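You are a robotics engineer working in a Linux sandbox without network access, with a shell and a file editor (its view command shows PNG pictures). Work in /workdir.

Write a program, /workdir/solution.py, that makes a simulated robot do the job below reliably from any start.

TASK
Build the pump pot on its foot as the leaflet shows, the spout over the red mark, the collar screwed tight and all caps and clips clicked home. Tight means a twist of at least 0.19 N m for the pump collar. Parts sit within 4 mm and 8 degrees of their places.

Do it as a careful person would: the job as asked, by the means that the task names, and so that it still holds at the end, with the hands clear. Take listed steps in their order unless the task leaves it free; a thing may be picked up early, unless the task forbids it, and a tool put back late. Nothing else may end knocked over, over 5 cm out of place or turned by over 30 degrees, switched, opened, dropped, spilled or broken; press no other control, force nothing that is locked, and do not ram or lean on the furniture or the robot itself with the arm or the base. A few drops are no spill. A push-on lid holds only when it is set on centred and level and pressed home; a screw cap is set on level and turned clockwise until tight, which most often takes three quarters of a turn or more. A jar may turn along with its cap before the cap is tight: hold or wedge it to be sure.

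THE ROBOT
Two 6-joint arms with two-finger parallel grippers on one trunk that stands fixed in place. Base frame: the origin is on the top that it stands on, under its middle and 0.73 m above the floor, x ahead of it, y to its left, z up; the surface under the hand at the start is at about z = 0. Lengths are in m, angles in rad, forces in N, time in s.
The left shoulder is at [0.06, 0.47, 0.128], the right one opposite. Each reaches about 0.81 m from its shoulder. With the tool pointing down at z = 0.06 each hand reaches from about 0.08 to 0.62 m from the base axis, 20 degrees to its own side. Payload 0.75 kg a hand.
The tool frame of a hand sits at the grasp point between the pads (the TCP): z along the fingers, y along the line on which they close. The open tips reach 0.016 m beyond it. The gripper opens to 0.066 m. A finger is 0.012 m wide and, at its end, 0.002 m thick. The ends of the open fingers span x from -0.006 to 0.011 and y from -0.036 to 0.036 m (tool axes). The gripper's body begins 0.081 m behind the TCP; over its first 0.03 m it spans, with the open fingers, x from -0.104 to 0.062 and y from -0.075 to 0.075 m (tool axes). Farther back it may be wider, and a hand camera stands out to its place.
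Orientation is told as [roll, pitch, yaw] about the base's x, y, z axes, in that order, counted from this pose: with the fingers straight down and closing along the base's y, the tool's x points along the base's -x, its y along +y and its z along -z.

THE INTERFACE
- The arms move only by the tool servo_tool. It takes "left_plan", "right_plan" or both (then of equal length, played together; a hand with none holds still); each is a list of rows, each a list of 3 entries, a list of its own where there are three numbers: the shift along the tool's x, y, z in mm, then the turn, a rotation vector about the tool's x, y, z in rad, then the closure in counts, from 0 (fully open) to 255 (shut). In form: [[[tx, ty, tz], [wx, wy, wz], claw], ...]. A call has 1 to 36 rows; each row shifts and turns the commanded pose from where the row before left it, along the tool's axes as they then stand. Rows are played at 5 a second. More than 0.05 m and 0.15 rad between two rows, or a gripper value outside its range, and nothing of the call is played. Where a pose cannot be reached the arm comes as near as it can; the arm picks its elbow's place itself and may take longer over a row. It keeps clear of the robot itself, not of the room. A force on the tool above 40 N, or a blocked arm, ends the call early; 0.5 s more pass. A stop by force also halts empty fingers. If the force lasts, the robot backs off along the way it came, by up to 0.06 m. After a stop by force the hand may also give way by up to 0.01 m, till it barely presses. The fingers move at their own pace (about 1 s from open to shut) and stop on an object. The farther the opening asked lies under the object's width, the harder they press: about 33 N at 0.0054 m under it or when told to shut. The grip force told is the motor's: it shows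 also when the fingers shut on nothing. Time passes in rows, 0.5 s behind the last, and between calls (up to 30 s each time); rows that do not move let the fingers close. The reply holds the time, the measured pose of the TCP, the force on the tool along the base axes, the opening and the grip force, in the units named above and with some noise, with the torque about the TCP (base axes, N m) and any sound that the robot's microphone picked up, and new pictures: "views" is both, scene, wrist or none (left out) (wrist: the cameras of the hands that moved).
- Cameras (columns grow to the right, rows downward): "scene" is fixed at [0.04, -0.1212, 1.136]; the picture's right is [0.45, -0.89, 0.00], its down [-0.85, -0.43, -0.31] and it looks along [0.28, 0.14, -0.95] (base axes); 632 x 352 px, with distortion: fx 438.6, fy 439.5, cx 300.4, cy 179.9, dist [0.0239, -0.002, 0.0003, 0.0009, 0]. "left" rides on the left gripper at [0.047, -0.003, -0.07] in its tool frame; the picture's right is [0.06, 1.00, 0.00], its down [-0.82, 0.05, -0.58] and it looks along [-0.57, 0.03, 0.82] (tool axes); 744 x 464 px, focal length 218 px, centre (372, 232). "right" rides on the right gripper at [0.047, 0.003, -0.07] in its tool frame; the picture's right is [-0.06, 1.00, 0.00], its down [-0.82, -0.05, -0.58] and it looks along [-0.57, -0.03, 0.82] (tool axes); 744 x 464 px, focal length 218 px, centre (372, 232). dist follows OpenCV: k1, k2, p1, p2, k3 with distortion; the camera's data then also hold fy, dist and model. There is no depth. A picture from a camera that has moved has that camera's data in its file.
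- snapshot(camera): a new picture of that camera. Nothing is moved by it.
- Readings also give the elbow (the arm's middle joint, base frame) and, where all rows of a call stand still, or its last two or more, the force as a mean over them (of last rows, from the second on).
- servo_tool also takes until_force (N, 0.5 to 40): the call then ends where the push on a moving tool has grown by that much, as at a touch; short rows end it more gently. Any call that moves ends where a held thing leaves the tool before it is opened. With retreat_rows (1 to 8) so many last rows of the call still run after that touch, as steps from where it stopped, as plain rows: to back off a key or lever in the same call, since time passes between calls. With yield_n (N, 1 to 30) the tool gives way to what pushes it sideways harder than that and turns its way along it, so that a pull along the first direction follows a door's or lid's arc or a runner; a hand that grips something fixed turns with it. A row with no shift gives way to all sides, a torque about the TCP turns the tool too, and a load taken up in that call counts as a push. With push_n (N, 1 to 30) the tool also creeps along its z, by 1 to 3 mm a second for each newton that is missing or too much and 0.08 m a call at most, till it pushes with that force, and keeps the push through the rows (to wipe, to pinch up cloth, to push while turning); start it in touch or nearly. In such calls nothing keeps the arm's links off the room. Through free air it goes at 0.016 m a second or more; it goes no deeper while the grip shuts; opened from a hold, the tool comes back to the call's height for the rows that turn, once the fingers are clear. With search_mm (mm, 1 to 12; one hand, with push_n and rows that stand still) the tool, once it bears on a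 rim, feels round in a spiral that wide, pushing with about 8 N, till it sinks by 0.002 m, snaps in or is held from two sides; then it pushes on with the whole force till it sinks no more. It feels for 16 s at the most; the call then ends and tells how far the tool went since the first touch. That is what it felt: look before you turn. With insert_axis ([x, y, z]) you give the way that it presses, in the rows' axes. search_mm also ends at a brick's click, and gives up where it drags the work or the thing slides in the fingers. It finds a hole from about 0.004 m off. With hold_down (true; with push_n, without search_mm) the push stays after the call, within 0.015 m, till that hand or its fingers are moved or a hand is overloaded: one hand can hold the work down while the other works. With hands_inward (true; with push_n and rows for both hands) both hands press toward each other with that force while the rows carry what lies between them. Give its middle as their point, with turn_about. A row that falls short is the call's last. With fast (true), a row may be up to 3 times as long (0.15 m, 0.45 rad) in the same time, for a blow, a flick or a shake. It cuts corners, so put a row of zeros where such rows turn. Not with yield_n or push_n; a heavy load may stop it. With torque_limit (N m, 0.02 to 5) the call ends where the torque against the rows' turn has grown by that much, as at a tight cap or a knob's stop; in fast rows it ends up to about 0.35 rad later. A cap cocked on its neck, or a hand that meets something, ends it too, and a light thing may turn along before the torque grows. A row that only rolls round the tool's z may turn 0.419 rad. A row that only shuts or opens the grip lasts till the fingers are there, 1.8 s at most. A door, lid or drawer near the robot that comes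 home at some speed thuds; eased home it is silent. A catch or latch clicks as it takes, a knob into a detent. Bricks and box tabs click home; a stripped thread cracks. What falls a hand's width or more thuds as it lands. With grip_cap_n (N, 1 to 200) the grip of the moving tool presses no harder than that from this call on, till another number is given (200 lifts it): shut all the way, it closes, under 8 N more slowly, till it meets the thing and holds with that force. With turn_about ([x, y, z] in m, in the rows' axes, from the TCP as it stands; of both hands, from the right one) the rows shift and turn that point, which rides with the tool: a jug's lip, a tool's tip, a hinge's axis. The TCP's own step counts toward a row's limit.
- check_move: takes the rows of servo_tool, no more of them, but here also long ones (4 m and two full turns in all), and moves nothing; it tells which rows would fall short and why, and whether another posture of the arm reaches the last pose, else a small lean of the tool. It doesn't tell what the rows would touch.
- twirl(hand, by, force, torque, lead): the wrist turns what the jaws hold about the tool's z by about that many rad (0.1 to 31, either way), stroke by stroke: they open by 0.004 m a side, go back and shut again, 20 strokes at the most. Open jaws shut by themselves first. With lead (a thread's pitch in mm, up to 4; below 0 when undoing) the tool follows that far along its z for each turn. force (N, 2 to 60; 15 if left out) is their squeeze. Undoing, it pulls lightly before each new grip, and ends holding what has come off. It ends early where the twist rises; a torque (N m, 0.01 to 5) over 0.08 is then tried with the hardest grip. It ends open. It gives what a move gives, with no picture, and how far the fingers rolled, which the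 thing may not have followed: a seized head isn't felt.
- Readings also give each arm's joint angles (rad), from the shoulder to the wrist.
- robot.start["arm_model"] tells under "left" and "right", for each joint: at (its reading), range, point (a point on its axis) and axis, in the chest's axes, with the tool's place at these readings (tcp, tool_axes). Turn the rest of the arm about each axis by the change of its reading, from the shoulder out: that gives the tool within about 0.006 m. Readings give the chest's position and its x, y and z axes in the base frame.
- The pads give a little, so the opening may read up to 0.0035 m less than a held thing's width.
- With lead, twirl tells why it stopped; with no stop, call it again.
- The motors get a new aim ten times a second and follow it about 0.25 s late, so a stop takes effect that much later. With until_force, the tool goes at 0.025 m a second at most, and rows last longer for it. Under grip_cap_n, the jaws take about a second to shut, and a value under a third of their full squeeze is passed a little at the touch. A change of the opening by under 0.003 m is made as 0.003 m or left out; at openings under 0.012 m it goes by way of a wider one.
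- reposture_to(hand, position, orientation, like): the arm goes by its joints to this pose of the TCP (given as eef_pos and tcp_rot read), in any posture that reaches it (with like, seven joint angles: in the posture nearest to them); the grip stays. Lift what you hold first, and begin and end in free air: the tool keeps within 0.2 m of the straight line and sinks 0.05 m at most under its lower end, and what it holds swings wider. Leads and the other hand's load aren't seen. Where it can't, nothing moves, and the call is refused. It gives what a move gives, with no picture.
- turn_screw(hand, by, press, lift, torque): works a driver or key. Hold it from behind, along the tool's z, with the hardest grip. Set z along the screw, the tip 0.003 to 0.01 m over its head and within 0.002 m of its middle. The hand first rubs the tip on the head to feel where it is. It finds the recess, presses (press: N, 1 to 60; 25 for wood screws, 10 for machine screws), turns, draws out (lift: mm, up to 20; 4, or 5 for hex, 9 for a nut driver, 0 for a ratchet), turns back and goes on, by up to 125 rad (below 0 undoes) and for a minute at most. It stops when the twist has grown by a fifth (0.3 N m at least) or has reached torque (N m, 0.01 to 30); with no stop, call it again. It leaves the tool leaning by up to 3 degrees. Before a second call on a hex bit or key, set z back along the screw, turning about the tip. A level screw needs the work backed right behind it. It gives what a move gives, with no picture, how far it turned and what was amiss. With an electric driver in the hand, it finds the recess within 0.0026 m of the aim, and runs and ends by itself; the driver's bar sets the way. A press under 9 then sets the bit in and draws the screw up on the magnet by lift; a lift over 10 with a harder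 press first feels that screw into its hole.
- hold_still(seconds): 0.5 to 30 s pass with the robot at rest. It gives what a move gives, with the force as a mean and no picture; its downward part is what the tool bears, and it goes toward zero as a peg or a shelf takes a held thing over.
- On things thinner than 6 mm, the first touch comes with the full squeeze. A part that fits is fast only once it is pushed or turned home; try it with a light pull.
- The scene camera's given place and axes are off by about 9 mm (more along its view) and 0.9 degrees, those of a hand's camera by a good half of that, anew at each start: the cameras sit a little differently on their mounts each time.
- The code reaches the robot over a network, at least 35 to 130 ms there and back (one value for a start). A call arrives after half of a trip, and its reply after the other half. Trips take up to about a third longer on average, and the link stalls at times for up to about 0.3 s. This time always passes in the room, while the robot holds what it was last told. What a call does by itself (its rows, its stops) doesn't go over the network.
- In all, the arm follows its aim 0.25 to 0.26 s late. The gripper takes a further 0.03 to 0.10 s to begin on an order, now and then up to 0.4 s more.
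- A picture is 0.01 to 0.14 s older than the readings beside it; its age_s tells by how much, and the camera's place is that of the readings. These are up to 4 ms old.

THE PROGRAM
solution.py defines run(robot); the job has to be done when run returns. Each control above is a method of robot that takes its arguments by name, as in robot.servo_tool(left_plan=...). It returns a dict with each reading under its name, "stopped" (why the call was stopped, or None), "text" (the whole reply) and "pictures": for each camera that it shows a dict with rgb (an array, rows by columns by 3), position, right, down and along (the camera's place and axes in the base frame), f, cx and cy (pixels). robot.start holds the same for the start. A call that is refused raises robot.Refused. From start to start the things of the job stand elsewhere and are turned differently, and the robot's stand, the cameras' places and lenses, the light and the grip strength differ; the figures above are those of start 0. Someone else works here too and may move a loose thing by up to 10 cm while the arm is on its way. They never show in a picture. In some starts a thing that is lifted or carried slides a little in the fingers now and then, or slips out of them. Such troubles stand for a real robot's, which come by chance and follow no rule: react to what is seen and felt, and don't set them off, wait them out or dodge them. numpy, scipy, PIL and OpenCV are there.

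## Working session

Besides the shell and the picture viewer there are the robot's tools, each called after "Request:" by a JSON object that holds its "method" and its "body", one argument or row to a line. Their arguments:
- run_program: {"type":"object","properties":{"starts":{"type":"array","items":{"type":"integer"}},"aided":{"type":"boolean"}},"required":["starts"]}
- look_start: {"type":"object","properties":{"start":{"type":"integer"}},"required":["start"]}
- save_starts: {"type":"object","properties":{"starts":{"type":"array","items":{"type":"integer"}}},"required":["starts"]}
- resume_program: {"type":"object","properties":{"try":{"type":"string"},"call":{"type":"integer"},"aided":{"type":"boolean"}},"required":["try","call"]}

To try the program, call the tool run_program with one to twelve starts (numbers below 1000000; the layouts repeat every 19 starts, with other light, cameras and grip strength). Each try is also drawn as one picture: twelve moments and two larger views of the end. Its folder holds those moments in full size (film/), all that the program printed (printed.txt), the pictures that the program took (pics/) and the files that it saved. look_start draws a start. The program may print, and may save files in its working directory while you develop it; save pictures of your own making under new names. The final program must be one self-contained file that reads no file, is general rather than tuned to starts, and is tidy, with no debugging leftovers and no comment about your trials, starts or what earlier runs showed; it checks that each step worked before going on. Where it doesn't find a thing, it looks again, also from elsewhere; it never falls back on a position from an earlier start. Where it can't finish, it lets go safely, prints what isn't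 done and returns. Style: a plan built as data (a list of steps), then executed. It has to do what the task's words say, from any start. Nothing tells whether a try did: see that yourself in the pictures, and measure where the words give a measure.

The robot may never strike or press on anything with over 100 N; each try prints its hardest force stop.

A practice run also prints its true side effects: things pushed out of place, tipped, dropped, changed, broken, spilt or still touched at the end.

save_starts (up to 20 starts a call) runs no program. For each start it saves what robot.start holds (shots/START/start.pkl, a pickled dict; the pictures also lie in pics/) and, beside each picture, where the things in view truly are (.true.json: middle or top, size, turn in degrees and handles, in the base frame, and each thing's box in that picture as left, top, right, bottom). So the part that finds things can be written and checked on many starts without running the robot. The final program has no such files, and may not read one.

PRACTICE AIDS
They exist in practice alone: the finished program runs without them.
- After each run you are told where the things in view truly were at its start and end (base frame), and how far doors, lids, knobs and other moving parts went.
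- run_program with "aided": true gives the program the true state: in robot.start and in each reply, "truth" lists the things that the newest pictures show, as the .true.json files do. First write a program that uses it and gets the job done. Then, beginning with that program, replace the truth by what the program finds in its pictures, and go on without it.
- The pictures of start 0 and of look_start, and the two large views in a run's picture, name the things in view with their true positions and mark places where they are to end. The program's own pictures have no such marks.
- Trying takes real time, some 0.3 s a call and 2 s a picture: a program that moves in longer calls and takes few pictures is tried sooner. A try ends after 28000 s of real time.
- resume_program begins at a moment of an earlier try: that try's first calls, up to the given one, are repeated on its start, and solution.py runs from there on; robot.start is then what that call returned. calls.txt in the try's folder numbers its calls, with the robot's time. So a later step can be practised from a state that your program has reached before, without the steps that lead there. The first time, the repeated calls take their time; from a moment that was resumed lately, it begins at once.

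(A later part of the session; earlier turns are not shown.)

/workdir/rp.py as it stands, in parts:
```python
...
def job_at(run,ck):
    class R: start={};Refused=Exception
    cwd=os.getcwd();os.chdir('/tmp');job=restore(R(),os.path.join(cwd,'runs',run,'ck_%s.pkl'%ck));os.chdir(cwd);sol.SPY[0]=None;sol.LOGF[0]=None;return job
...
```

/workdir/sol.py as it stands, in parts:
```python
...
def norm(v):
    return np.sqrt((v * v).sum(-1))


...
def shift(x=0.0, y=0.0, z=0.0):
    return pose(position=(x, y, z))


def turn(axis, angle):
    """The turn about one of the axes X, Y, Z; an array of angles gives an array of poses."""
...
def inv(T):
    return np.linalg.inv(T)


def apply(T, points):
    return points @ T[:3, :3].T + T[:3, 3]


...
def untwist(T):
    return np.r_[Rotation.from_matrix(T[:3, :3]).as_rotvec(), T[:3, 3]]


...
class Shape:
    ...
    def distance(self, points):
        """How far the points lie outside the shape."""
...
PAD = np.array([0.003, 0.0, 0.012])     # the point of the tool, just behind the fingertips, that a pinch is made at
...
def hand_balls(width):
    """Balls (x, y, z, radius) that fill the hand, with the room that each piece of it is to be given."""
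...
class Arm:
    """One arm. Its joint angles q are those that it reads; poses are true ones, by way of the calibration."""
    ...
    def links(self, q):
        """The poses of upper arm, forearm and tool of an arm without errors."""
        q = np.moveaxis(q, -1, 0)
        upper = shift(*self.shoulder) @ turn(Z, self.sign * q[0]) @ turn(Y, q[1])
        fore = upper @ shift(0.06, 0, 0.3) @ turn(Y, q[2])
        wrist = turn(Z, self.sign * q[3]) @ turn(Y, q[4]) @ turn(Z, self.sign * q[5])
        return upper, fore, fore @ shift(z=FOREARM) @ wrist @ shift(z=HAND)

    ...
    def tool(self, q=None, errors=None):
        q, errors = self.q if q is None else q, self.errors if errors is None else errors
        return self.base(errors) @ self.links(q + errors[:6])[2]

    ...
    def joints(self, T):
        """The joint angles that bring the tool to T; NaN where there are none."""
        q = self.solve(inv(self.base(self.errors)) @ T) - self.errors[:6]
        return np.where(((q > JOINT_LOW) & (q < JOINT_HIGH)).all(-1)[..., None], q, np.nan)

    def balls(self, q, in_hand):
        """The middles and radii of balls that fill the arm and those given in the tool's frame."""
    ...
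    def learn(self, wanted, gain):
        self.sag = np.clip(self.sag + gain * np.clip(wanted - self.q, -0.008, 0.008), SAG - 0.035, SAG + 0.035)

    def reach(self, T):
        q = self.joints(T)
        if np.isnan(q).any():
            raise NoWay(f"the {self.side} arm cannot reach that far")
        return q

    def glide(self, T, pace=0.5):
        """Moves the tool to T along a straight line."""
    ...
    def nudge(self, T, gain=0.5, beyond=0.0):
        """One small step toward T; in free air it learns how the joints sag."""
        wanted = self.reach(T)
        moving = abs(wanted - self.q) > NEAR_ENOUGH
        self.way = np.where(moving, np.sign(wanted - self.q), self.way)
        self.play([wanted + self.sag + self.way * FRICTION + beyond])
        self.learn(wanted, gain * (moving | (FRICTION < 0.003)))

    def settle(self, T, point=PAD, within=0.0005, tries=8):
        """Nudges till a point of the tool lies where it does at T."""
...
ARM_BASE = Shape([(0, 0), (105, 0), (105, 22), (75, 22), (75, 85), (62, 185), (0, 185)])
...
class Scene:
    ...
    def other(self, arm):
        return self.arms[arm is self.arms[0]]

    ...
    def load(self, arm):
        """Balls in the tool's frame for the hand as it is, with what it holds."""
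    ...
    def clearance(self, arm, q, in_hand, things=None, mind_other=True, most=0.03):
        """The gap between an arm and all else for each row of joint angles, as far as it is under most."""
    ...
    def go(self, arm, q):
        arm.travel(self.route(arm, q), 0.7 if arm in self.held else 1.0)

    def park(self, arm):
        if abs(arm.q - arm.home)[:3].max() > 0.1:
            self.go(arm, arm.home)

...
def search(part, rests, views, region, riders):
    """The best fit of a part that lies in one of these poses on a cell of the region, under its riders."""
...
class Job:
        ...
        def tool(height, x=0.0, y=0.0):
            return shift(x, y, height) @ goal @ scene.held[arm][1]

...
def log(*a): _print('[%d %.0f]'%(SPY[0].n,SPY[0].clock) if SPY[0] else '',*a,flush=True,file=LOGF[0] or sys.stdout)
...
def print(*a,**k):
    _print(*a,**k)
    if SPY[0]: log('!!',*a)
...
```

```bash
cd /workdir && sed -n '/^\[387 /,/^\[406 /p' runs/032_start10/log.txt | cut -c1-260 | tail -12; cat mk m1.py ed.py; cat > m_body.py <<'E'

def run(robot):
    LOGF[0]=open('log.txt','w');out=[]
    arms=[Arm(robot,s) for s in('left','right')];sc=Scene(arms);sc.room=[];rng=np.random.default_rng(int(os.getcwd().split('start')[-1]))
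    while len(out)<500:
        a=arms[rng.integers(2)];h=rng.uniform(-1.9,1.9);r=rng.uniform(.1,.3)
        T=shift(*(a.shoulder*[1,1,0]+[r*np.cos(h),r*np.sin(h),rng.uniform(.02,.25) if rng.uniform()<.5 else .02]))@turn(Z,rng.uniform(0,6.3))@turn(Y,np.pi-rng.uniform(0,1.))@turn(Z,rng.uniform(0,6.3))
        q=a.joints(T)
        if np.isnan(q).any(): continue
        g=sc.clearance(a,q[None],hand_balls(.02),[],False,.06)[0]
        if not -.01<g: continue
        mid=a.joints(shift(z=.1)@T)
        if np.isnan(mid).any() or abs(mid-q).max()>1: continue
        qs=np.vstack([np.linspace(a.q,mid,20),np.linspace(mid,q,5)[1:]]);P=a.links(qs)[2];mv=[untwist(inv(x)@y) for x,y in zip(P,P[1:])]
        try: t=robot.check_move(**{a.side+'_plan':[[(m[3:]*1e3).tolist(),m[:3].tolist(),180] for m in mv]})['text']
        except robot.Refused as e: t='refused '+str(e)
        out.append((a.side,q,mid,g,t))
    pickle.dump(out,open('body.pkl','wb'))
E
./mk m_body.py
```

```text
[387 475] == checkpoint 7 TRUE [322.   4.  52.]
[387 475] ===== 8 fit neck seal
[387 475] next_move neck seal right w3 cost 2.2 pitch 15 stop None
[390 481] jaws right 18.8
[393 486] fit approach neck seal  m0.52 c0.95 n323 moved [0.6 0.1 0. ]° [0.3 1.  0.4]mm mid [ 122.  -341.8    4.4] tilt 0.6 true [ 125. -341.    4.] 0 124.0
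[393 486] review 
[403 494] settle [2.8 2.1 8.3] 1.7°
[404 495] fit approach neck seal  m0.56 c0.92 n334 moved [0.2 0.1 0. ]° [0.1 0.1 0.2]mm mid [ 122.1 -341.7    4.6] tilt 0.8 true [ 125. -341.    4.] 0 124.0
[405 495]   >> right hand would fall short: row 4, 5, 6, 7 (row 4: the arm would meet the robot's body; short by 0.003 m and 0.0 rad; no clear posture reaches the last pose from here; it does with the tool turned by
[405 495] !! fit neck seal: the right arm cannot go that way
[405 495] next_move neck seal right w3 cost 2.1 pitch 15 stop None
[406 496] jaws right 18.5
#!/bin/bash
# ./mk main.py : development build
cd /workdir; cat src/s[0-9]*.py src/dbg.py $1 > solution.py; python -c "import ast;ast.parse(open('solution.py').read())"


def run(robot):
    devrun(robot)
def sub(f,a,b):
    f='/workdir/src/'+{'1':'s1_geom','2':'s2_parts','3':'s3_see','4':'s4_arm','5':'s5_plan','6':'s6_survey','7':'s7_job','d':'dbg'}[str(f)]+'.py'
    s=open(f).read();assert s.count(a)==1,(f,a,s.count(a));open(f,'w').write(s.replace(a,b))
```

Request:
{"method": "run_program", "body": {
  "starts": [1,2,3],
  "aided": true
}}

```text
start 1: the program ran to its end; ended at 26 s after 500 calls; force stops 0; side effects: none; picture: runs/033_start1/film.png
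truly, at the start (base frame, m): turntable foot middle [0.312, 0.067, 0.016], turned -81.0 degrees; ball ring middle [0.159, 0.042, 0.004], turned 76.0 degrees; bottom pan middle [0.146, 0.313, 0.014], turned 157.0 degrees; liner seat middle [0.18, 0.169, 0.012], turned -67.0 degrees; wide glass liner middle [0.363, 0.23, 0.067], turned 179.0 degrees; trim band middle [0.22, 0.516, 0.008], turned 157.0 degrees; neck seal middle [0.166, -0.097, 0.004], turned -69.0 degrees; riser tube middle [0.48, -0.088, 0.017], turned -19.0 degrees; pump bellows middle [0.413, -0.241, 0.014], turned 139.0 degrees; pump spring middle [0.368, -0.056, 0.014], turned 47.0 degrees; push plate middle [0.32, -0.232, 0.014], turned -126.0 degrees; pivot cap middle [0.287, 0.368, 0.008], turned -79.0 degrees; steel jacket middle [0.409, 0.377, 0.054], turned 125.0 degrees; pot shoulder middle [0.229, -0.375, 0.041], turned 137.0 degrees; pouring spout middle [0.07, -0.072, 0.007], turned 136.0 degrees; pump collar middle [0.253, -0.111, 0.011], turned -91.0 degrees
truly, at the end (base frame, m): turntable foot middle [0.312, 0.067, 0.016], turned -81.0 degrees; ball ring middle [0.159, 0.042, 0.004], turned 76.0 degrees; bottom pan middle [0.146, 0.313, 0.014], turned 157.0 degrees; liner seat middle [0.18, 0.169, 0.012], turned -67.0 degrees; wide glass liner middle [0.363, 0.23, 0.067], turned 179.0 degrees; trim band middle [0.22, 0.516, 0.008], turned 157.0 degrees; neck seal middle [0.166, -0.097, 0.004], turned -69.0 degrees; riser tube middle [0.48, -0.088, 0.017], turned -19.0 degrees; pump bellows middle [0.413, -0.241, 0.014], turned 139.0 degrees; pump spring middle [0.368, -0.056, 0.014], turned 47.0 degrees; push plate middle [0.32, -0.232, 0.014], turned -126.0 degrees; pivot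 cap middle [0.287, 0.368, 0.008], turned -79.0 degrees; steel jacket middle [0.409, 0.377, 0.054], turned 125.0 degrees; pot shoulder middle [0.229, -0.375, 0.041], turned 137.0 degrees; pouring spout middle [0.07, -0.072, 0.007], turned 136.0 degrees; pump collar middle [0.253, -0.111, 0.011], turned -91.0 degrees

start 2: the program ran to its end; ended at 48 s after 500 calls; force stops 0; side effects: none; picture: runs/033_start2/film.png
truly, at the start (base frame, m): turntable foot middle [0.253, 0.091, 0.016], turned -14.0 degrees; ball ring middle [0.096, 0.085, 0.004], turned -63.0 degrees; bottom pan middle [0.222, 0.259, 0.014], turned -98.0 degrees; liner seat middle [0.032, 0.206, 0.012], turned 31.0 degrees; wide glass liner middle [0.381, 0.257, 0.067], turned -98.0 degrees; trim band middle [0.254, 0.464, 0.008], turned -134.0 degrees; neck seal middle [0.463, -0.248, 0.004], turned -78.0 degrees; riser tube middle [0.177, -0.102, 0.015], turned -110.0 degrees; pump bellows middle [0.302, -0.107, 0.014], turned 80.0 degrees; pump spring middle [0.474, -0.144, 0.014], turned -83.0 degrees; push plate middle [0.25, -0.431, 0.014], turned 167.0 degrees; pivot cap middle [0.342, -0.186, 0.008], turned -104.0 degrees; steel jacket middle [0.457, 0.411, 0.054], turned 66.0 degrees; pot shoulder middle [0.24, -0.255, 0.041], turned 169.0 degrees; pouring spout middle [0.075, -0.252, 0.007], turned -42.0 degrees; pump collar middle [0.372, -0.344, 0.011], turned 158.0 degrees
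truly, at the end (base frame, m): turntable foot middle [0.253, 0.091, 0.016], turned -14.0 degrees; ball ring middle [0.096, 0.085, 0.004], turned -63.0 degrees; bottom pan middle [0.222, 0.259, 0.014], turned -98.0 degrees; liner seat middle [0.032, 0.206, 0.012], turned 31.0 degrees; wide glass liner middle [0.381, 0.257, 0.067], turned -98.0 degrees; trim band middle [0.254, 0.464, 0.008], turned -134.0 degrees; neck seal middle [0.463, -0.248, 0.004], turned -78.0 degrees; riser tube middle [0.177, -0.102, 0.015], turned -110.0 degrees; pump bellows middle [0.302, -0.107, 0.014], turned 80.0 degrees; pump spring middle [0.474, -0.144, 0.014], turned -83.0 degrees; push plate middle [0.25, -0.431, 0.014], turned 167.0 degrees; pivot cap middle [0.342, -0.186, 0.008], turned -104.0 degrees; steel jacket middle [0.457, 0.411, 0.054], turned 66.0 degrees; pot shoulder middle [0.24, -0.255, 0.041], turned 169.0 degrees; pouring spout middle [0.075, -0.252, 0.007], turned -42.0 degrees; pump collar middle [0.372, -0.344, 0.011], turned 158.0 degrees

start 3: the program ran to its end; ended at 70 s after 500 calls; force stops 0; side effects: none; picture: runs/033_start3/film.png
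truly, at the start (base frame, m): turntable foot middle [0.345, 0.061, 0.016], turned -87.0 degrees; ball ring middle [0.132, -0.036, 0.004], turned -100.0 degrees; bottom pan middle [0.199, 0.188, 0.014], turned -2.0 degrees; liner seat middle [0.215, 0.059, 0.012], turned -136.0 degrees; wide glass liner middle [0.446, 0.241, 0.067], turned 134.0 degrees; trim band middle [0.264, 0.556, 0.008], turned 96.0 degrees; neck seal middle [0.321, -0.063, 0.004], turned 169.0 degrees; riser tube middle [0.462, -0.164, 0.015], turned 148.0 degrees; pump bellows middle [0.403, -0.247, 0.014], turned -74.0 degrees; pump spring middle [0.162, -0.235, 0.014], turned 26.0 degrees; push plate middle [0.24, -0.314, 0.014], turned 94.0 degrees; pivot cap middle [0.299, 0.157, 0.008], turned 128.0 degrees; steel jacket middle [0.436, 0.397, 0.054], turned -110.0 degrees; pot shoulder middle [0.262, -0.201, 0.041], turned -95.0 degrees; pouring spout middle [0.349, -0.326, 0.007], turned -180.0 degrees; pump collar middle [0.542, -0.311, 0.011], turned 34.0 degrees
truly, at the end (base frame, m): turntable foot middle [0.345, 0.061, 0.016], turned -87.0 degrees; ball ring middle [0.132, -0.036, 0.004], turned -100.0 degrees; bottom pan middle [0.199, 0.188, 0.014], turned -2.0 degrees; liner seat middle [0.215, 0.059, 0.012], turned -136.0 degrees; wide glass liner middle [0.446, 0.241, 0.067], turned 134.0 degrees; trim band middle [0.264, 0.556, 0.008], turned 96.0 degrees; neck seal middle [0.321, -0.063, 0.004], turned 169.0 degrees; riser tube middle [0.462, -0.164, 0.015], turned 148.0 degrees; pump bellows middle [0.403, -0.247, 0.014], turned -74.0 degrees; pump spring middle [0.162, -0.235, 0.014], turned 26.0 degrees; push plate middle [0.24, -0.314, 0.014], turned 94.0 degrees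; pivot cap middle [0.299, 0.157, 0.008], turned 128.0 degrees; steel jacket middle [0.436, 0.397, 0.054], turned -110.0 degrees; pot shoulder middle [0.262, -0.201, 0.041], turned -95.0 degrees; pouring spout middle [0.349, -0.326, 0.007], turned -180.0 degrees; pump collar middle [0.542, -0.311, 0.011], turned 34.0 degrees
```

```bash
cd /workdir && cat > t12.py <<'E'
from rp import *
import re,collections
D=sum((pickle.load(open(p,'rb')) for p in glob.glob('runs/033*/body.pkl')),[])
job=job_at('032_start1',10);sc=job.scene;sc.room=[]
for a in sc.arms: a.errors=np.zeros(17)
C=collections.Counter();R=[]
for side,q,mid,g,t in D:
    m=re.search(r'fall short: row ([\d, ]+)(.*?)\(row (\d+): ([^;]*)',t)
    if not m: C['ok' if 'short' not in t else t[:80]]+=1;R.append((side,q,g,0));continue
    first=int(m.group(3));C[m.group(4),first>20]+=1
    if 'body' in m.group(4) and first>=20: R.append((side,q,g,1))
print(C)
pickle.dump(R,open('v/body.pkl','wb'))
g=np.array([r[2] for r in R]);y=np.array([r[3] for r in R])
for lo in np.arange(-.01,.06,.005): k=(g>=lo)&(g<lo+.005);print('%.3f'%lo,k.sum(),y[k].sum())
for side,q,g,y in R:
    if y and g>0:
        a=sc.arms[side=='right'];M,r=a.balls(q[None],hand_balls(.02));M=M[0];d=ARM_BASE.distance(M-a.shoulder*[1,1,0])-r;d[:4]=1;own=norm(M[10:,None]-M[None,:3]).min(-1)-r[10:]-.04;k=d.argmin();j=own.argmin()
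        print(side,(q*10).round(),'g %.0f'%(g*1e3),'base %.0f'%(d[k]*1e3),k,(M[k]-a.shoulder*[1,1,0])*1e3,'own %.0f'%(own[j]*1e3),j+10)
E
OMP_NUM_THREADS=1 python t12.py | head -90
```

```text
Counter({'ok': 1304, ("the arm would meet the robot's body", True): 172, ("the arm would meet the robot's body", False): 24})
-0.010 49 33
-0.005 79 46
0.000 609 85
0.005 101 14
0.010 22 2
0.015 41 3
0.020 28 2
0.025 37 3
0.030 32 2
0.035 23 0
0.040 39 1
0.045 42 1
0.050 30 1
0.055 26 0
right [13. -4. 26. -3. 13. 23.] g 7 base 7 10 [ 24.4  76.8 154.8] own 104 11
left [-7. -3. 25. -2. 15. -3.] g 19 base 19 59 [53.8 78.5 76.2] own 105 50
left [ 8. -5. 28.  1.  7.  3.] g 4 base 16 50 [ 55.7 -93.9  96.2] own 106 56
left [ 3. -4. 28.  1.  9. -7.] g 4 base 5 71 [100.8 -51.9  20. ] own 110 56
left [ -4.  -3.  27.   3.   7. -26.] g 3 base 31 51 [133.3 -19.7 140.5] own 121 51
left [  9.  -2.  26.   0.  10. -13.] g 3 base 34 30 [ 57.9 -97.3 116.2] own 132 31
right [ 11.  -3.  27.  -3.  10. -16.] g 3 base 3 28 [ 59.4  57.5 112. ] own 119 29
right [-13.  -4.  28.   4.   7.  13.] g 1 base 1 11 [ 40.  -72.   99.5] own 106 56
left [-21.  -5.  28.   2.   8.   3.] g 4 base 13 50 [-17.3 104.2 100.4] own 105 56
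right [ 3. -4. 28.  2.  4. 22.] g 3 base 23 51 [130.2 -14.8 100.8] own 105 56
left [ -0.  -4.  27.  -1.   8. -13.] g 5 base 13 30 [94.9 -1.5 95.2] own 119 56
right [ 13.   1.  25.   3.  13. -25.] g 1 base 7 66 [-22.1 111.5  18.3] own 109 51
left [11. -3. 29. -9.  9. 12.] g 0 base 1 50 [ 88.8 -34.   71.4] own 88 56
left [20.  0. 26. -5. 12. 24.] g 1 base 18 28 [-17.6 -96.8 103.2] own 121 29
right [-8.  0. 25.  2. 12.  3.] g 2 base 2 59 [ 95.  -51.2  14.5] own 133 50
left [  5.  -5.  28.   1.   5. -23.] g 3 base 16 51 [  60.2 -107.2  114.5] own 99 56
left [ 3. -4. 26. -4. 13.  2.] g 18 base 18 50 [101.5  16.8 154.3] own 108 50
right [ 1. -5. 29. -5.  7.  2.] g 2 base 6 50 [ 94.3 -30.7  89.5] own 91 56
right [11. -0. 26. -5. 11. -6.] g 6 base 23 48 [60.1 85.7 97.9] own 133 49
right [ 4. -5. 26.  1. 12.  6.] g 32 base 32 30 [104.6  13.1 161.6] own 126 31
right [-18.  -2.  26.   3.  10. -15.] g 2 base 25 48 [  12.7 -103.3  115.1] own 127 49
right [21.  1. 24. -2. 15. 13.] g 15 base 15 59 [-10.5  89.7  62.7] own 95 30
right [-15.  -1.  26.  -2.  10. -16.] g 3 base 36 28 [ -15.5 -114.1  115.2] own 133 29
left [-15.  -3.  28.   5.  10.  -0.] g 3 base 3 80 [73.5 85.1 25.7] own 109 56
right [-13.   0.  26.   5.  12.  21.] g 1 base 16 51 [   6.2 -122.2  114.6] own 103 51
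left [-24.  -2.  27.   7.   9.  -8.] g 2 base 38 50 [-65.1 114.9  87.2] own 127 56
left [-8. -2. 26. -0. 10. 21.] g 2 base 29 78 [98.6 97.  32.4] own 132 51
left [-5. -0. 25. -3. 15.  7.] g 30 base 30 57 [64.2 97.7 50.4] own 113 50
right [  1.   2.  26.  -9.  12. -14.] g 2 base 3 51 [131.6  16.3  48.1] own 133 29
right [ -1.   1.  25.   4.  13. -23.] g 1 base 21 80 [127.2  32.9  25.7] own 124 29
left [-20.  -3.  27.   1.  10.  22.] g 3 base 9 72 [-30.9 112.8  21.1] own 105 51
left [ 4. -3. 27.  1.  8. 12.] g 5 base 24 48 [ 94.  -47.9  95.5] own 125 56
right [ 3. -1. 26. -5. 11. 19.] g 0 base 23 30 [102.8   5.2 108.2] own 123 11
left [-14.  -0.  25.  -0.  15.  22.] g 9 base 9 60 [15.2 83.2 58.2] own 100 28
right [  4.   0.  25.  -1.  12. -19.] g 1 base 17 60 [119.5  27.9  14.2] own 123 29
right [-5. -1. 26.  4. 11. -1.] g 4 base 17 77 [126.4  -6.7  26.6] own 134 50
right [-22.   1.  26.   6.  12. -12.] g 2 base 15 50 [ -31.4 -104.2   72.7] own 125 49
right [-19.  -4.  27.   2.   8. -12.] g 4 base 23 48 [  19.  -102.7   99.8] own 115 56
right [-4.  1. 25.  2. 13. 21.] g 0 base 9 57 [114.1   3.1  17. ] own 119 51
right [-17.  -1.  26.  -0.  12.   2.] g 4 base 4 59 [ -26.1 -106.5   12.9] own 130 50
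left [-18.  -3.  27.   3.   9.  16.] g 4 base 10 28 [  5.4  90.4 104.3] own 123 56
right [ 1. -1. 27. -7. 11. -9.] g 5 base 9 28 [ 84.8 -32.9  90.5] own 122 49
left [14. -4. 27. -0.  8. 23.] g 5 base 14 51 [ 81.7 -84.5 134.1] own 115 51
right [-8. -1. 26. -4. 11. 11.] g 2 base 14 71 [  11.4 -121.1   26. ] own 128 31
right [-1. -4. 28. -7.  5.  7.] g 1 base 22 9 [102.   -5.2 238.9] own 99 56
left [22.  2. 26. -9. 12. 29.] g 4 base 23 48 [ -22.8 -106.5   52.6] own 108 51
left [ -8.  -3.  26.   0.  10. -26.] g 3 base 11 51 [106.9  37.2 147.5] own 96 51
right [-12.  -5.  29.  -5.   6.  -5.] g 1 base 1 49 [ 31.9 -78.1  80.9] own 92 56
left [-1. -5. 28.  4.  7.  1.] g 3 base 15 50 [101.2 -37.5  96.7] own 98 56
right [  4.  -3.  26.  -0.  11. -18.] g 26 base 26 28 [ 93.8  41.2 140.6] own 122 29
left [ -9.  -3.  28.   7.   8. -22.] g 3 base 11 31 [84.1 40.9 91.5] own 109 56
right [12. -1. 25. -1. 11. 22.] g 1 base 14 69 [ 67.2 102.6  24.1] own 124 11
left [ 5. -1. 28.  8. 10. -3.] g 3 base 10 48 [ 68.2 -63.4  49.7] own 109 56
left [ -8.  -4.  28.   8.   7. -27.] g 1 base 3 11 [74.7 41.7 79. ] own 95 56
left [ 0.  2. 25.  4. 14. 25.] g 12 base 12 57 [ 89.3 -73.5  28.6] own 72 51
right [ 19.   1.  25.  -3.  12. -11.] g 3 base 20 72 [ 12.8 127.2  23.1] own 119 49
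right [ 3. -4. 27. -1.  8. -3.] g 5 base 15 50 [106.6   5.  101.5] own 113 56
left [13.  1. 24. -3. 16. 25.] g 42 base 42 60 [ 82.9 -83.4  70.2] own 111 28
right [-12.  -3.  27.  -4.   8.  18.] g 3 base 24 30 [   3.4 -106.    94.4] own 124 56
left [  8.  -3.  27.   0.   8. -18.] g 5 base 20 10 [ 71.1 -72.   98.2] own 125 56
right [22. -3. 27. -6.  8. 27.] g 1 base 19 11 [-55.2  86.   89.1] own 114 56
right [ -6.  -3.  27.  -2.   9. -11.] g 4 base 7 48 [ 73.8 -47.4 107.5] own 127 49
left [ 5. -3. 25.  3. 14.  1.] g 50 base 50 50 [ 95.5 -91.9 180.3] own 119 50
left [-2.  0. 25.  2. 12. 12.] g 2 base 20 72 [128.1  -7.9  23.5] own 120 49
left [  1.  -4.  28.  -4.   8. -16.] g 5 base 13 11 [ 89.7  26.4 107. ] own 112 56
left [-4. -4. 28. -5.  6. 25.] g 2 base 24 29 [95.5 47.  87.2] own 110 56
left [11. -3. 27.  2. 10. 12.] g 3 base 3 48 [ 27.9 -77.5 109.7] own 122 49
right [  9.  -1.  26.  -5.  11. -13.] g 9 base 28 28 [ 90.1  58.2 112.7] own 125 49
right [ 11.  -4.  27.  -1.   8. -20.] g 5 base 19 28 [ 72.8  69.4 100.8] own 121 56
right [-24.   1.  25.   5.  12. -29.] g 3 base 35 78 [ -49.9 -135.7   28.7] own 96 51
right [26. -1. 27. -7. 11. 14.] g 0 base 16 50 [-70.3  84.4  70.5] own 119 56
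right [-20.  -2.  28.  11.  10. -28.] g 25 base 32 49 [   9.1 -114.1   79.9] own 111 56
left [-15.   1.  27.   7.  12.  13.] g 3 base 3 51 [  1.5 125.3  53.9] own 118 29
right [ 12.  -0.  26.  -3.  12. -12.] g 2 base 7 72 [87.5 74.  23.8] own 111 49
left [ 1.  2. 26.  5. 13. 11.] g 3 base 3 72 [ 59.4 -92.8  25.4] own 101 49Exception ignored on flushing sys.stdout:
BrokenPipeError: [Errno 32] Broken pipe
```

```bash
cd /workdir && cat > t13.py <<'E'
from rp import *
from scipy.optimize import differential_evolution as de
R=pickle.load(open('v/body.pkl','rb'));job=job_at('032_start1',10);sc=job.scene
for a in sc.arms: a.errors=np.zeros(17)
y=np.array([r[3] for r in R])>0;g=np.array([r[2] for r in R])
T=np.array([shift(*-sc.arms[s=='right'].shoulder*[1,1,0])@sc.arms[s=='right'].links(q)[2] for s,q,_,_ in R]);Q=np.array([r[1] for r in R])
def rep(n,f):
    th=np.sort(f[y&(g>0)])[-3:];print(n,'max of bad',th*1e3,'ok below',(~y&(g>0)&(f<th[-1])).sum(),'of',(~y&(g>0)).sum())
for z in (0.016,0,-.03,-.06,-.09,-.12,-.2): rep('z%g'%z,norm(T[:,:2,3]+T[:,:2,2]*z))
zs=np.linspace(-.2,.0,11);rep('axis',norm(T[:,None,:2,3]+T[:,None,:2,2]*zs[:,None]).min(1))
def feat(p):
    B=np.array([[p[0],0,p[1]],[p[2],0,p[3]],[0,0,p[4]]]);P=B@T[:,:3,:3].swapaxes(1,2)+T[:,None,:3,3]
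    d=np.hypot(norm(P[...,:2]),np.maximum(P[...,2]-p[7],0));return (d-[0,p[5],p[6]]).min(1)
def loss(p):
    f=feat(p);th=np.sort(f[y&(g>0)])[-1];return (1/(1+np.exp((f[~y&(g>0)]-th)/.002))).sum()
r=de(loss,[(-.08,.05),(-.2,0),(-.08,.05),(-.2,0),(-.1,.02),(-.05,.05),(-.05,.05),(.05,.4)],seed=1,maxiter=60,tol=1e-3);print(r.x*1e3,r.fun);rep('fit',feat(r.x))
E
OMP_NUM_THREADS=1 python t13.py
```

```text
z0.016 max of bad [219.5 221.1 224.7] ok below 617 of 1255
z0 max of bad [214.6 215.3 217. ] ok below 556 of 1255
z-0.03 max of bad [204.5 204.7 208.3] ok below 489 of 1255
z-0.06 max of bad [193.8 195.1 204.7] ok below 442 of 1255
z-0.09 max of bad [194.1 194.9 204.1] ok below 424 of 1255
z-0.12 max of bad [210.6 215.6 217.1] ok below 523 of 1255
z-0.2 max of bad [268.4 274.5 276.9] ok below 875 of 1255
axis max of bad [181.4 188.7 203.9] ok below 601 of 1255
[-17.3 -97.8  24.9 -82.8 -32.6 -35.6 -25.5  50.2] 98.05924280744581
fit max of bad [195.1 195.1 195.1] ok below 95 of 1255
```

```bash
cd /workdir && cat >> t13.py <<'E'
def feat(p):
    P=T[:,:3,:3]@np.array([p[0],0,p[1]])+T[:,:3,3];return np.hypot(norm(P[:,:2]),np.maximum(P[:,2]-p[2],0))
def loss(p):
    f=feat(p);th=np.sort(f[y&(g>0)])[-2];return (1/(1+np.exp((f[~y&(g>0)]-th)/.002))).sum()
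r=de(loss,[(-.08,.05),(-.2,0),(-.05,.4)],seed=1,maxiter=60,tol=1e-3);print(r.x*1e3,r.fun);rep('fit',feat(r.x))
for p in([-.016,-.116,.05],[-.028,-.086,.05],[-.016,-.1,0.05],[-.016,-.1,0.0],[-.016,-.116,0.0],[-.028,-.086,.0]): rep(str(p),feat(p))
f=feat(r.x)
for lo in np.arange(.14,.22,.005): k=(f>=lo)&(f<lo+.005)&(g>0);print('%.3f'%lo,k.sum(),y[k].sum())
E
OMP_NUM_THREADS=1 python t13.py | tail -25
```

```text
fit max of bad [195.1 195.1 195.1] ok below 95 of 1255
[-13.2 -73.9  61.1] 121.3308456891273
fit max of bad [193.8 193.8 200.1] ok below 170 of 1255
[-0.016, -0.116, 0.05] max of bad [229.1 232.3 238.9] ok below 326 of 1255
[-0.028, -0.086, 0.05] max of bad [211.5 211.8 221.8] ok below 271 of 1255
[-0.016, -0.1, 0.05] max of bad [215.1 219.3 226.3] ok below 278 of 1255
[-0.016, -0.1, 0.0] max of bad [244.9 247.6 256.2] ok below 331 of 1255
[-0.016, -0.116, 0.0] max of bad [258.1 261.6 270.1] ok below 370 of 1255
[-0.028, -0.086, 0.0] max of bad [238.7 239.6 248.8] ok below 310 of 1255
0.140 3 3
0.145 4 4
0.150 7 6
0.155 22 19
0.160 21 19
0.165 18 11
0.170 36 21
0.175 28 11
0.180 32 6
0.185 27 4
0.190 36 6
0.195 45 0
0.200 44 1
0.205 46 0
0.210 38 0
0.215 40 0
```

```bash
cd /workdir && cat > t14.py <<'E'
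import re,glob,numpy as np
np.set_printoptions(precision=2,suppress=True,linewidth=200)
S=[]
for f in glob.glob('runs/032*/log.txt'):
    cur=[];st=None;step=0
    for l in open(f):
        if '=====' in l: step=int(l.split()[3])
        m=re.search(r'settle \[(.*?)\]',l)
        if m: st=[float(x) for x in m.group(1).split()];cur=[]
        m=re.search(r' at \[(.*?)\] (.*?)° F \[(.*?)\]',l)
        if m: cur.append([float(x) for x in m.group(1).split()+m.group(3).split()])
        if '] lower 4' in l and cur: S.append((step,st,np.array(cur)))
        if '] lower' in l: cur=[]
# long free descents
for steps in ((6,),(10,),(2,),(4,),(12,),(13,)):
    A=[s[2] for s in S if s[0] in steps and len(s[2])>4];E=np.vstack([a[:-2,:2] for a in A]);P=np.vstack([np.c_[a[:-3,:2],a[1:-2,:2]] for a in A]);dz=np.concatenate([np.diff(a[:-2,2]) for a in A])
    print(steps,len(E),'rms',E.std(0),'mean',E.mean(0),'ac',np.corrcoef(P[:,0],P[:,2])[0,1].round(2),np.corrcoef(P[:,1],P[:,3])[0,1].round(2),'dz',dz.mean().round(1),dz.std().round(1))
for k in (0,1,2):
    E=np.array([s[2][k] for s in S if len(s[2])>k+1 and s[2][k,5]<5]);print(k,len(E),'rms',np.sqrt((E[:,:2]**2).mean(0)),'p90',np.percentile(np.hypot(E[:,0],E[:,1]),90),'F',E[:,5].mean(),E[:,5].std())
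E=np.array([s[1] for s in S]);print('settle',np.sqrt((E**2).mean(0)))
for s in [s for s in S if s[0]==10][:3]: print(s[2][:14].T[[0,1,2,5]])
E
python t14.py
```

```text
(6,) 141 rms [0.79 0.91] mean [ 0.35 -0.29] ac 0.76 0.82 dz -2.1 1.1
(10,) 212 rms [0.85 0.99] mean [-0.01  0.17] ac 0.66 0.74 dz -2.8 1.2
(2,) 106 rms [0.58 0.81] mean [-0.05 -0.3 ] ac 0.53 0.68 dz -2.3 1.3
(4,) 93 rms [0.54 0.64] mean [ 0.35 -0.34] ac 0.57 0.75 dz -2.6 1.1
(12,) 52 rms [0.53 0.73] mean [ 0.32 -0.18] ac 0.37 0.55 dz -1.9 1.6
(13,) 26 rms [0.74 0.86] mean [0.18 0.05] ac 0.84 0.88 dz -2.3 1.2
0 282 rms [0.93 0.92] p90 2.085410452884782 F 1.8858156028368793 1.6736201709575516
1 240 rms [0.92 0.9 ] p90 2.0656354919442332 F 2.018333333333333 1.51693129559501
2 205 rms [0.86 0.83] p90 1.746424919657298 F 1.991219512195122 1.6302987832130968
settle [0.96 0.97 2.17]
[[ 0.1 -0.7 -0.4  0.9  1.2 -1.5 -0.9 -0.5 -0.1 -0.5 -0.6 -0.2  0.2  0.4]
 [ 1.1 -0.1 -0.2  0.1  0.7  0.3  0.3  0.5  0.3 -0.5 -0.7 -0.7 -0.4 -0.4]
 [70.9 69.8 69.1 66.3 66.4 63.8 60.7 58.4 55.7 50.8 48.5 46.4 43.7 39.9]
 [ 2.   2.   2.2  3.2  2.5  2.8  2.2  4.   3.2  2.3  2.4  2.1  2.4  2. ]]
[[-0.5 -0.9 -0.3  0.1  0.8  1.3 -0.4 -0.1 -0.5 -0.6  0.2  0.9  0.7  0.2]
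 [ 0.5  0.9 -0.   0.4  0.   0.1  0.5 -0.2  0.4  0.3 -0.1 -0.5  0.3  0.6]
 [68.9 67.3 64.7 62.7 60.1 55.6 51.  48.  44.8 42.8 40.4 38.  34.9 31.8]
 [ 2.   1.7  1.7  4.4  2.5  3.2  3.   1.6  2.1  1.5  2.6  2.4  3.   2.6]]
[[-0.2  1.1  0.7 -0.8 -1.   0.6  0.4  0.   0.3 -0.2 -0.4 -0.  -0.2 -1.4]
 [ 1.5  0.3  0.4  1.3  1.3  1.6  0.8  0.4  0.5 -1.5 -0.2 -1.5 -1.5 -1.3]
 [69.2 67.7 64.5 59.4 55.3 54.7 53.4 52.2 50.9 46.5 44.6 41.1 38.4 33.7]
 [ 3.3  2.7  3.4  3.9  2.8  2.6 -0.8  2.7  3.8 -1.2  1.6  2.1  3.1  1.9]]
```

```bash
cd /workdir && cat > m_gain.py <<'E'

def run(robot):
    LOGF[0]=open('log.txt','w');out=[]
    arms=[Arm(robot,s) for s in('left','right')];sc=Scene(arms);sc.room=[];n=int(os.getcwd().split('start')[-1]);rng=np.random.default_rng(n)
    a=arms[n%2];sc.park(sc.other(a))
    V=[(g,s,gate) for g in(.35,.65,.95) for s in(.0015,.003) for gate in(0,1)]
    for rep in range(4):
      while True:
        T=shift(rng.uniform(.24,.35),rng.uniform(-.07,.09),rng.uniform(.17,.28))@turn(Z,a.sign*rng.uniform(.3,1.6))@turn(Y,np.pi-rng.uniform(0,.5))@turn(Z,rng.uniform(-1.5,1.5))
        q=a.joints(T)
        if np.isfinite(q).all() and q[4]>.6 and np.isfinite(a.joints(shift(z=.05)@T)).all(): break
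      sc.go(a,a.reach(shift(z=.04)@T))
      for k in rng.permutation(len(V)):
        g,s,gate=V[k];G=shift(*rng.normal(0,.002,2))@T
        a.glide(shift(z=.028)@G,.3);a.glide(shift(z=.018)@G,.25);a.settle(shift(z=.015)@G,PAD,.0007,3)
        h=lambda:apply(a.tool(),PAD)-apply(G,PAD)
        w=h()[2];R=[]
        for i in range(8):
            b=h()[2];w=max(min(w,b)-s,b-.003);W=shift(z=w)@G;wq=a.reach(W);q0=a.q
            if gate: a.nudge(W,g)
            else: a.nudge(W,0);a.learn(wq,g)
            R.append(np.r_[h(),w,wq,q0,a.q,a.aim,a.way,a.sag,a.force[2]])
        out.append((V[k],np.array(R)))
    pickle.dump(out,open('gain.pkl','wb'))
E
./mk m_gain.py
```

```text
(no output)
```

Request:
{"method": "run_program", "body": {
  "starts": [1,2,3,4],
  "aided": true
}}

```text
start 1: the program ran to its end; ended at 575 s after 684 calls; force stops 0; side effects: none; picture: runs/034_start1/film.png
truly, at the start (base frame, m): turntable foot middle [0.312, 0.067, 0.016], turned -81.0 degrees; ball ring middle [0.159, 0.042, 0.004], turned 76.0 degrees; bottom pan middle [0.146, 0.313, 0.014], turned 157.0 degrees; liner seat middle [0.18, 0.169, 0.012], turned -67.0 degrees; wide glass liner middle [0.363, 0.23, 0.067], turned 179.0 degrees; trim band middle [0.22, 0.516, 0.008], turned 157.0 degrees; neck seal middle [0.166, -0.097, 0.004], turned -69.0 degrees; riser tube middle [0.48, -0.088, 0.017], turned -19.0 degrees; pump bellows middle [0.413, -0.241, 0.014], turned 139.0 degrees; pump spring middle [0.368, -0.056, 0.014], turned 47.0 degrees; push plate middle [0.32, -0.232, 0.014], turned -126.0 degrees; pivot cap middle [0.287, 0.368, 0.008], turned -79.0 degrees; steel jacket middle [0.409, 0.377, 0.054], turned 125.0 degrees; pot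 shoulder middle [0.229, -0.375, 0.041], turned 137.0 degrees; pouring spout middle [0.07, -0.072, 0.007], turned 136.0 degrees; pump collar middle [0.253, -0.111, 0.011], turned -91.0 degrees
truly, at the end (base frame, m): turntable foot middle [0.312, 0.067, 0.016], turned -81.0 degrees; ball ring middle [0.159, 0.042, 0.004], turned 76.0 degrees; bottom pan middle [0.146, 0.313, 0.014], turned 157.0 degrees; liner seat middle [0.18, 0.169, 0.012], turned -67.0 degrees; wide glass liner middle [0.363, 0.23, 0.067], turned 179.0 degrees; trim band middle [0.22, 0.516, 0.008], turned 157.0 degrees; neck seal middle [0.166, -0.097, 0.004], turned -69.0 degrees; riser tube middle [0.48, -0.088, 0.017], turned -19.0 degrees; pump bellows middle [0.413, -0.241, 0.014], turned 139.0 degrees; pump spring middle [0.368, -0.056, 0.014], turned 47.0 degrees; pivot cap middle [0.287, 0.368, 0.008], turned -79.0 degrees; steel jacket middle [0.409, 0.377, 0.054], turned 125.0 degrees; pot shoulder middle [0.229, -0.375, 0.041], turned 137.0 degrees; pouring spout middle [0.07, -0.072, 0.007], turned 136.0 degrees; pump collar middle [0.253, -0.111, 0.011], turned -91.0 degrees; press cap middle [0.513, -0.413, 0.007], turned -100.0 degrees

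start 2: the program ran to its end; ended at 622 s after 693 calls; force stops 0; side effects: none; picture: runs/034_start2/film.png
truly, at the start (base frame, m): turntable foot middle [0.253, 0.091, 0.016], turned -14.0 degrees; ball ring middle [0.096, 0.085, 0.004], turned -63.0 degrees; bottom pan middle [0.222, 0.259, 0.014], turned -98.0 degrees; liner seat middle [0.032, 0.206, 0.012], turned 31.0 degrees; wide glass liner middle [0.381, 0.257, 0.067], turned -98.0 degrees; trim band middle [0.254, 0.464, 0.008], turned -134.0 degrees; neck seal middle [0.463, -0.248, 0.004], turned -78.0 degrees; riser tube middle [0.177, -0.102, 0.015], turned -110.0 degrees; pump bellows middle [0.302, -0.107, 0.014], turned 80.0 degrees; pump spring middle [0.474, -0.144, 0.014], turned -83.0 degrees; push plate middle [0.25, -0.431, 0.014], turned 167.0 degrees; pivot cap middle [0.342, -0.186, 0.008], turned -104.0 degrees; steel jacket middle [0.457, 0.411, 0.054], turned 66.0 degrees; pot shoulder middle [0.24, -0.255, 0.041], turned 169.0 degrees; pouring spout middle [0.075, -0.252, 0.007], turned -42.0 degrees; pump collar middle [0.372, -0.344, 0.011], turned 158.0 degrees
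truly, at the end (base frame, m): turntable foot middle [0.253, 0.091, 0.016], turned -14.0 degrees; ball ring middle [0.096, 0.085, 0.004], turned -63.0 degrees; bottom pan middle [0.222, 0.259, 0.014], turned -98.0 degrees; liner seat middle [0.032, 0.206, 0.012], turned 31.0 degrees; wide glass liner middle [0.381, 0.257, 0.067], turned -98.0 degrees; trim band middle [0.254, 0.464, 0.008], turned -134.0 degrees; neck seal middle [0.463, -0.248, 0.004], turned -78.0 degrees; riser tube middle [0.177, -0.102, 0.015], turned -110.0 degrees; pump bellows middle [0.302, -0.107, 0.014], turned 80.0 degrees; pump spring middle [0.474, -0.144, 0.014], turned -83.0 degrees; push plate middle [0.25, -0.431, 0.014], turned 167.0 degrees; pivot cap middle [0.342, -0.186, 0.008], turned -104.0 degrees; steel jacket middle [0.457, 0.411, 0.054], turned 66.0 degrees; pot shoulder middle [0.24, -0.255, 0.041], turned 169.0 degrees; pouring spout middle [0.075, -0.252, 0.007], turned -42.0 degrees; pump collar middle [0.372, -0.344, 0.011], turned 158.0 degrees

start 3: the program ran to its end; ended at 631 s after 670 calls; force stops 0; side effects: none; picture: runs/034_start3/film.png
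truly, at the start (base frame, m): turntable foot middle [0.345, 0.061, 0.016], turned -87.0 degrees; ball ring middle [0.132, -0.036, 0.004], turned -100.0 degrees; bottom pan middle [0.199, 0.188, 0.014], turned -2.0 degrees; liner seat middle [0.215, 0.059, 0.012], turned -136.0 degrees; wide glass liner middle [0.446, 0.241, 0.067], turned 134.0 degrees; trim band middle [0.264, 0.556, 0.008], turned 96.0 degrees; neck seal middle [0.321, -0.063, 0.004], turned 169.0 degrees; riser tube middle [0.462, -0.164, 0.015], turned 148.0 degrees; pump bellows middle [0.403, -0.247, 0.014], turned -74.0 degrees; pump spring middle [0.162, -0.235, 0.014], turned 26.0 degrees; push plate middle [0.24, -0.314, 0.014], turned 94.0 degrees; pivot cap middle [0.299, 0.157, 0.008], turned 128.0 degrees; steel jacket middle [0.436, 0.397, 0.054], turned -110.0 degrees; pot shoulder middle [0.262, -0.201, 0.041], turned -95.0 degrees; pouring spout middle [0.349, -0.326, 0.007], turned -180.0 degrees; pump collar middle [0.542, -0.311, 0.011], turned 34.0 degrees
truly, at the end (base frame, m): turntable foot middle [0.345, 0.061, 0.016], turned -87.0 degrees; ball ring middle [0.132, -0.036, 0.004], turned -100.0 degrees; bottom pan middle [0.199, 0.188, 0.014], turned -2.0 degrees; liner seat middle [0.215, 0.059, 0.012], turned -136.0 degrees; wide glass liner middle [0.446, 0.241, 0.067], turned 134.0 degrees; trim band middle [0.264, 0.556, 0.008], turned 96.0 degrees; neck seal middle [0.321, -0.063, 0.004], turned 169.0 degrees; riser tube middle [0.462, -0.164, 0.015], turned 148.0 degrees; pump bellows middle [0.403, -0.247, 0.014], turned -74.0 degrees; pump spring middle [0.162, -0.235, 0.014], turned 26.0 degrees; push plate middle [0.24, -0.314, 0.014], turned 94.0 degrees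; pivot cap middle [0.299, 0.157, 0.008], turned 128.0 degrees; steel jacket middle [0.436, 0.397, 0.054], turned -110.0 degrees; pot shoulder middle [0.262, -0.201, 0.041], turned -95.0 degrees; pouring spout middle [0.349, -0.326, 0.007], turned -180.0 degrees; pump collar middle [0.542, -0.311, 0.011], turned 34.0 degrees

start 4: the program ran to its end; ended at 594 s after 675 calls; force stops 0; side effects: none; picture: runs/034_start4/film.png
truly, at the start (base frame, m): turntable foot middle [0.306, 0.064, 0.016], turned -171.0 degrees; ball ring middle [0.27, 0.192, 0.004], turned -87.0 degrees; bottom pan middle [0.096, 0.285, 0.014], turned -43.0 degrees; liner seat middle [0.493, 0.198, 0.012], turned -4.0 degrees; wide glass liner middle [0.469, 0.305, 0.067], turned 161.0 degrees; trim band middle [0.281, 0.494, 0.008], turned -92.0 degrees; neck seal middle [0.525, -0.314, 0.004], turned -39.0 degrees; riser tube middle [0.52, -0.195, 0.015], turned 101.0 degrees; pump bellows middle [0.365, -0.227, 0.014], turned -162.0 degrees; pump spring middle [0.278, -0.293, 0.014], turned -44.0 degrees; push plate middle [0.421, -0.412, 0.014], turned -93.0 degrees; pivot cap middle [0.302, 0.303, 0.008], turned 48.0 degrees; steel jacket middle [0.46, 0.48, 0.054], turned -97.0 degrees; pot shoulder middle [0.301, -0.105, 0.041], turned -94.0 degrees; pouring spout middle [0.36, 0.225, 0.007], turned 112.0 degrees; pump collar middle [0.22, -0.223, 0.011], turned -78.0 degrees
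truly, at the end (base frame, m): turntable foot middle [0.306, 0.064, 0.016], turned -171.0 degrees; ball ring middle [0.27, 0.192, 0.004], turned -87.0 degrees; bottom pan middle [0.096, 0.285, 0.014], turned -43.0 degrees; liner seat middle [0.493, 0.198, 0.012], turned -4.0 degrees; wide glass liner middle [0.469, 0.305, 0.067], turned 161.0 degrees; trim band middle [0.281, 0.494, 0.008], turned -92.0 degrees; neck seal middle [0.525, -0.314, 0.004], turned -39.0 degrees; riser tube middle [0.52, -0.195, 0.015], turned 101.0 degrees; pump bellows middle [0.365, -0.227, 0.014], turned -162.0 degrees; pump spring middle [0.278, -0.293, 0.014], turned -44.0 degrees; push plate middle [0.421, -0.412, 0.014], turned -93.0 degrees; pivot cap middle [0.302, 0.303, 0.008], turned 48.0 degrees; steel jacket middle [0.46, 0.48, 0.054], turned -97.0 degrees; pot shoulder middle [0.301, -0.105, 0.041], turned -94.0 degrees; pouring spout middle [0.36, 0.225, 0.007], turned 112.0 degrees; pump collar middle [0.22, -0.223, 0.011], turned -78.0 degrees
```

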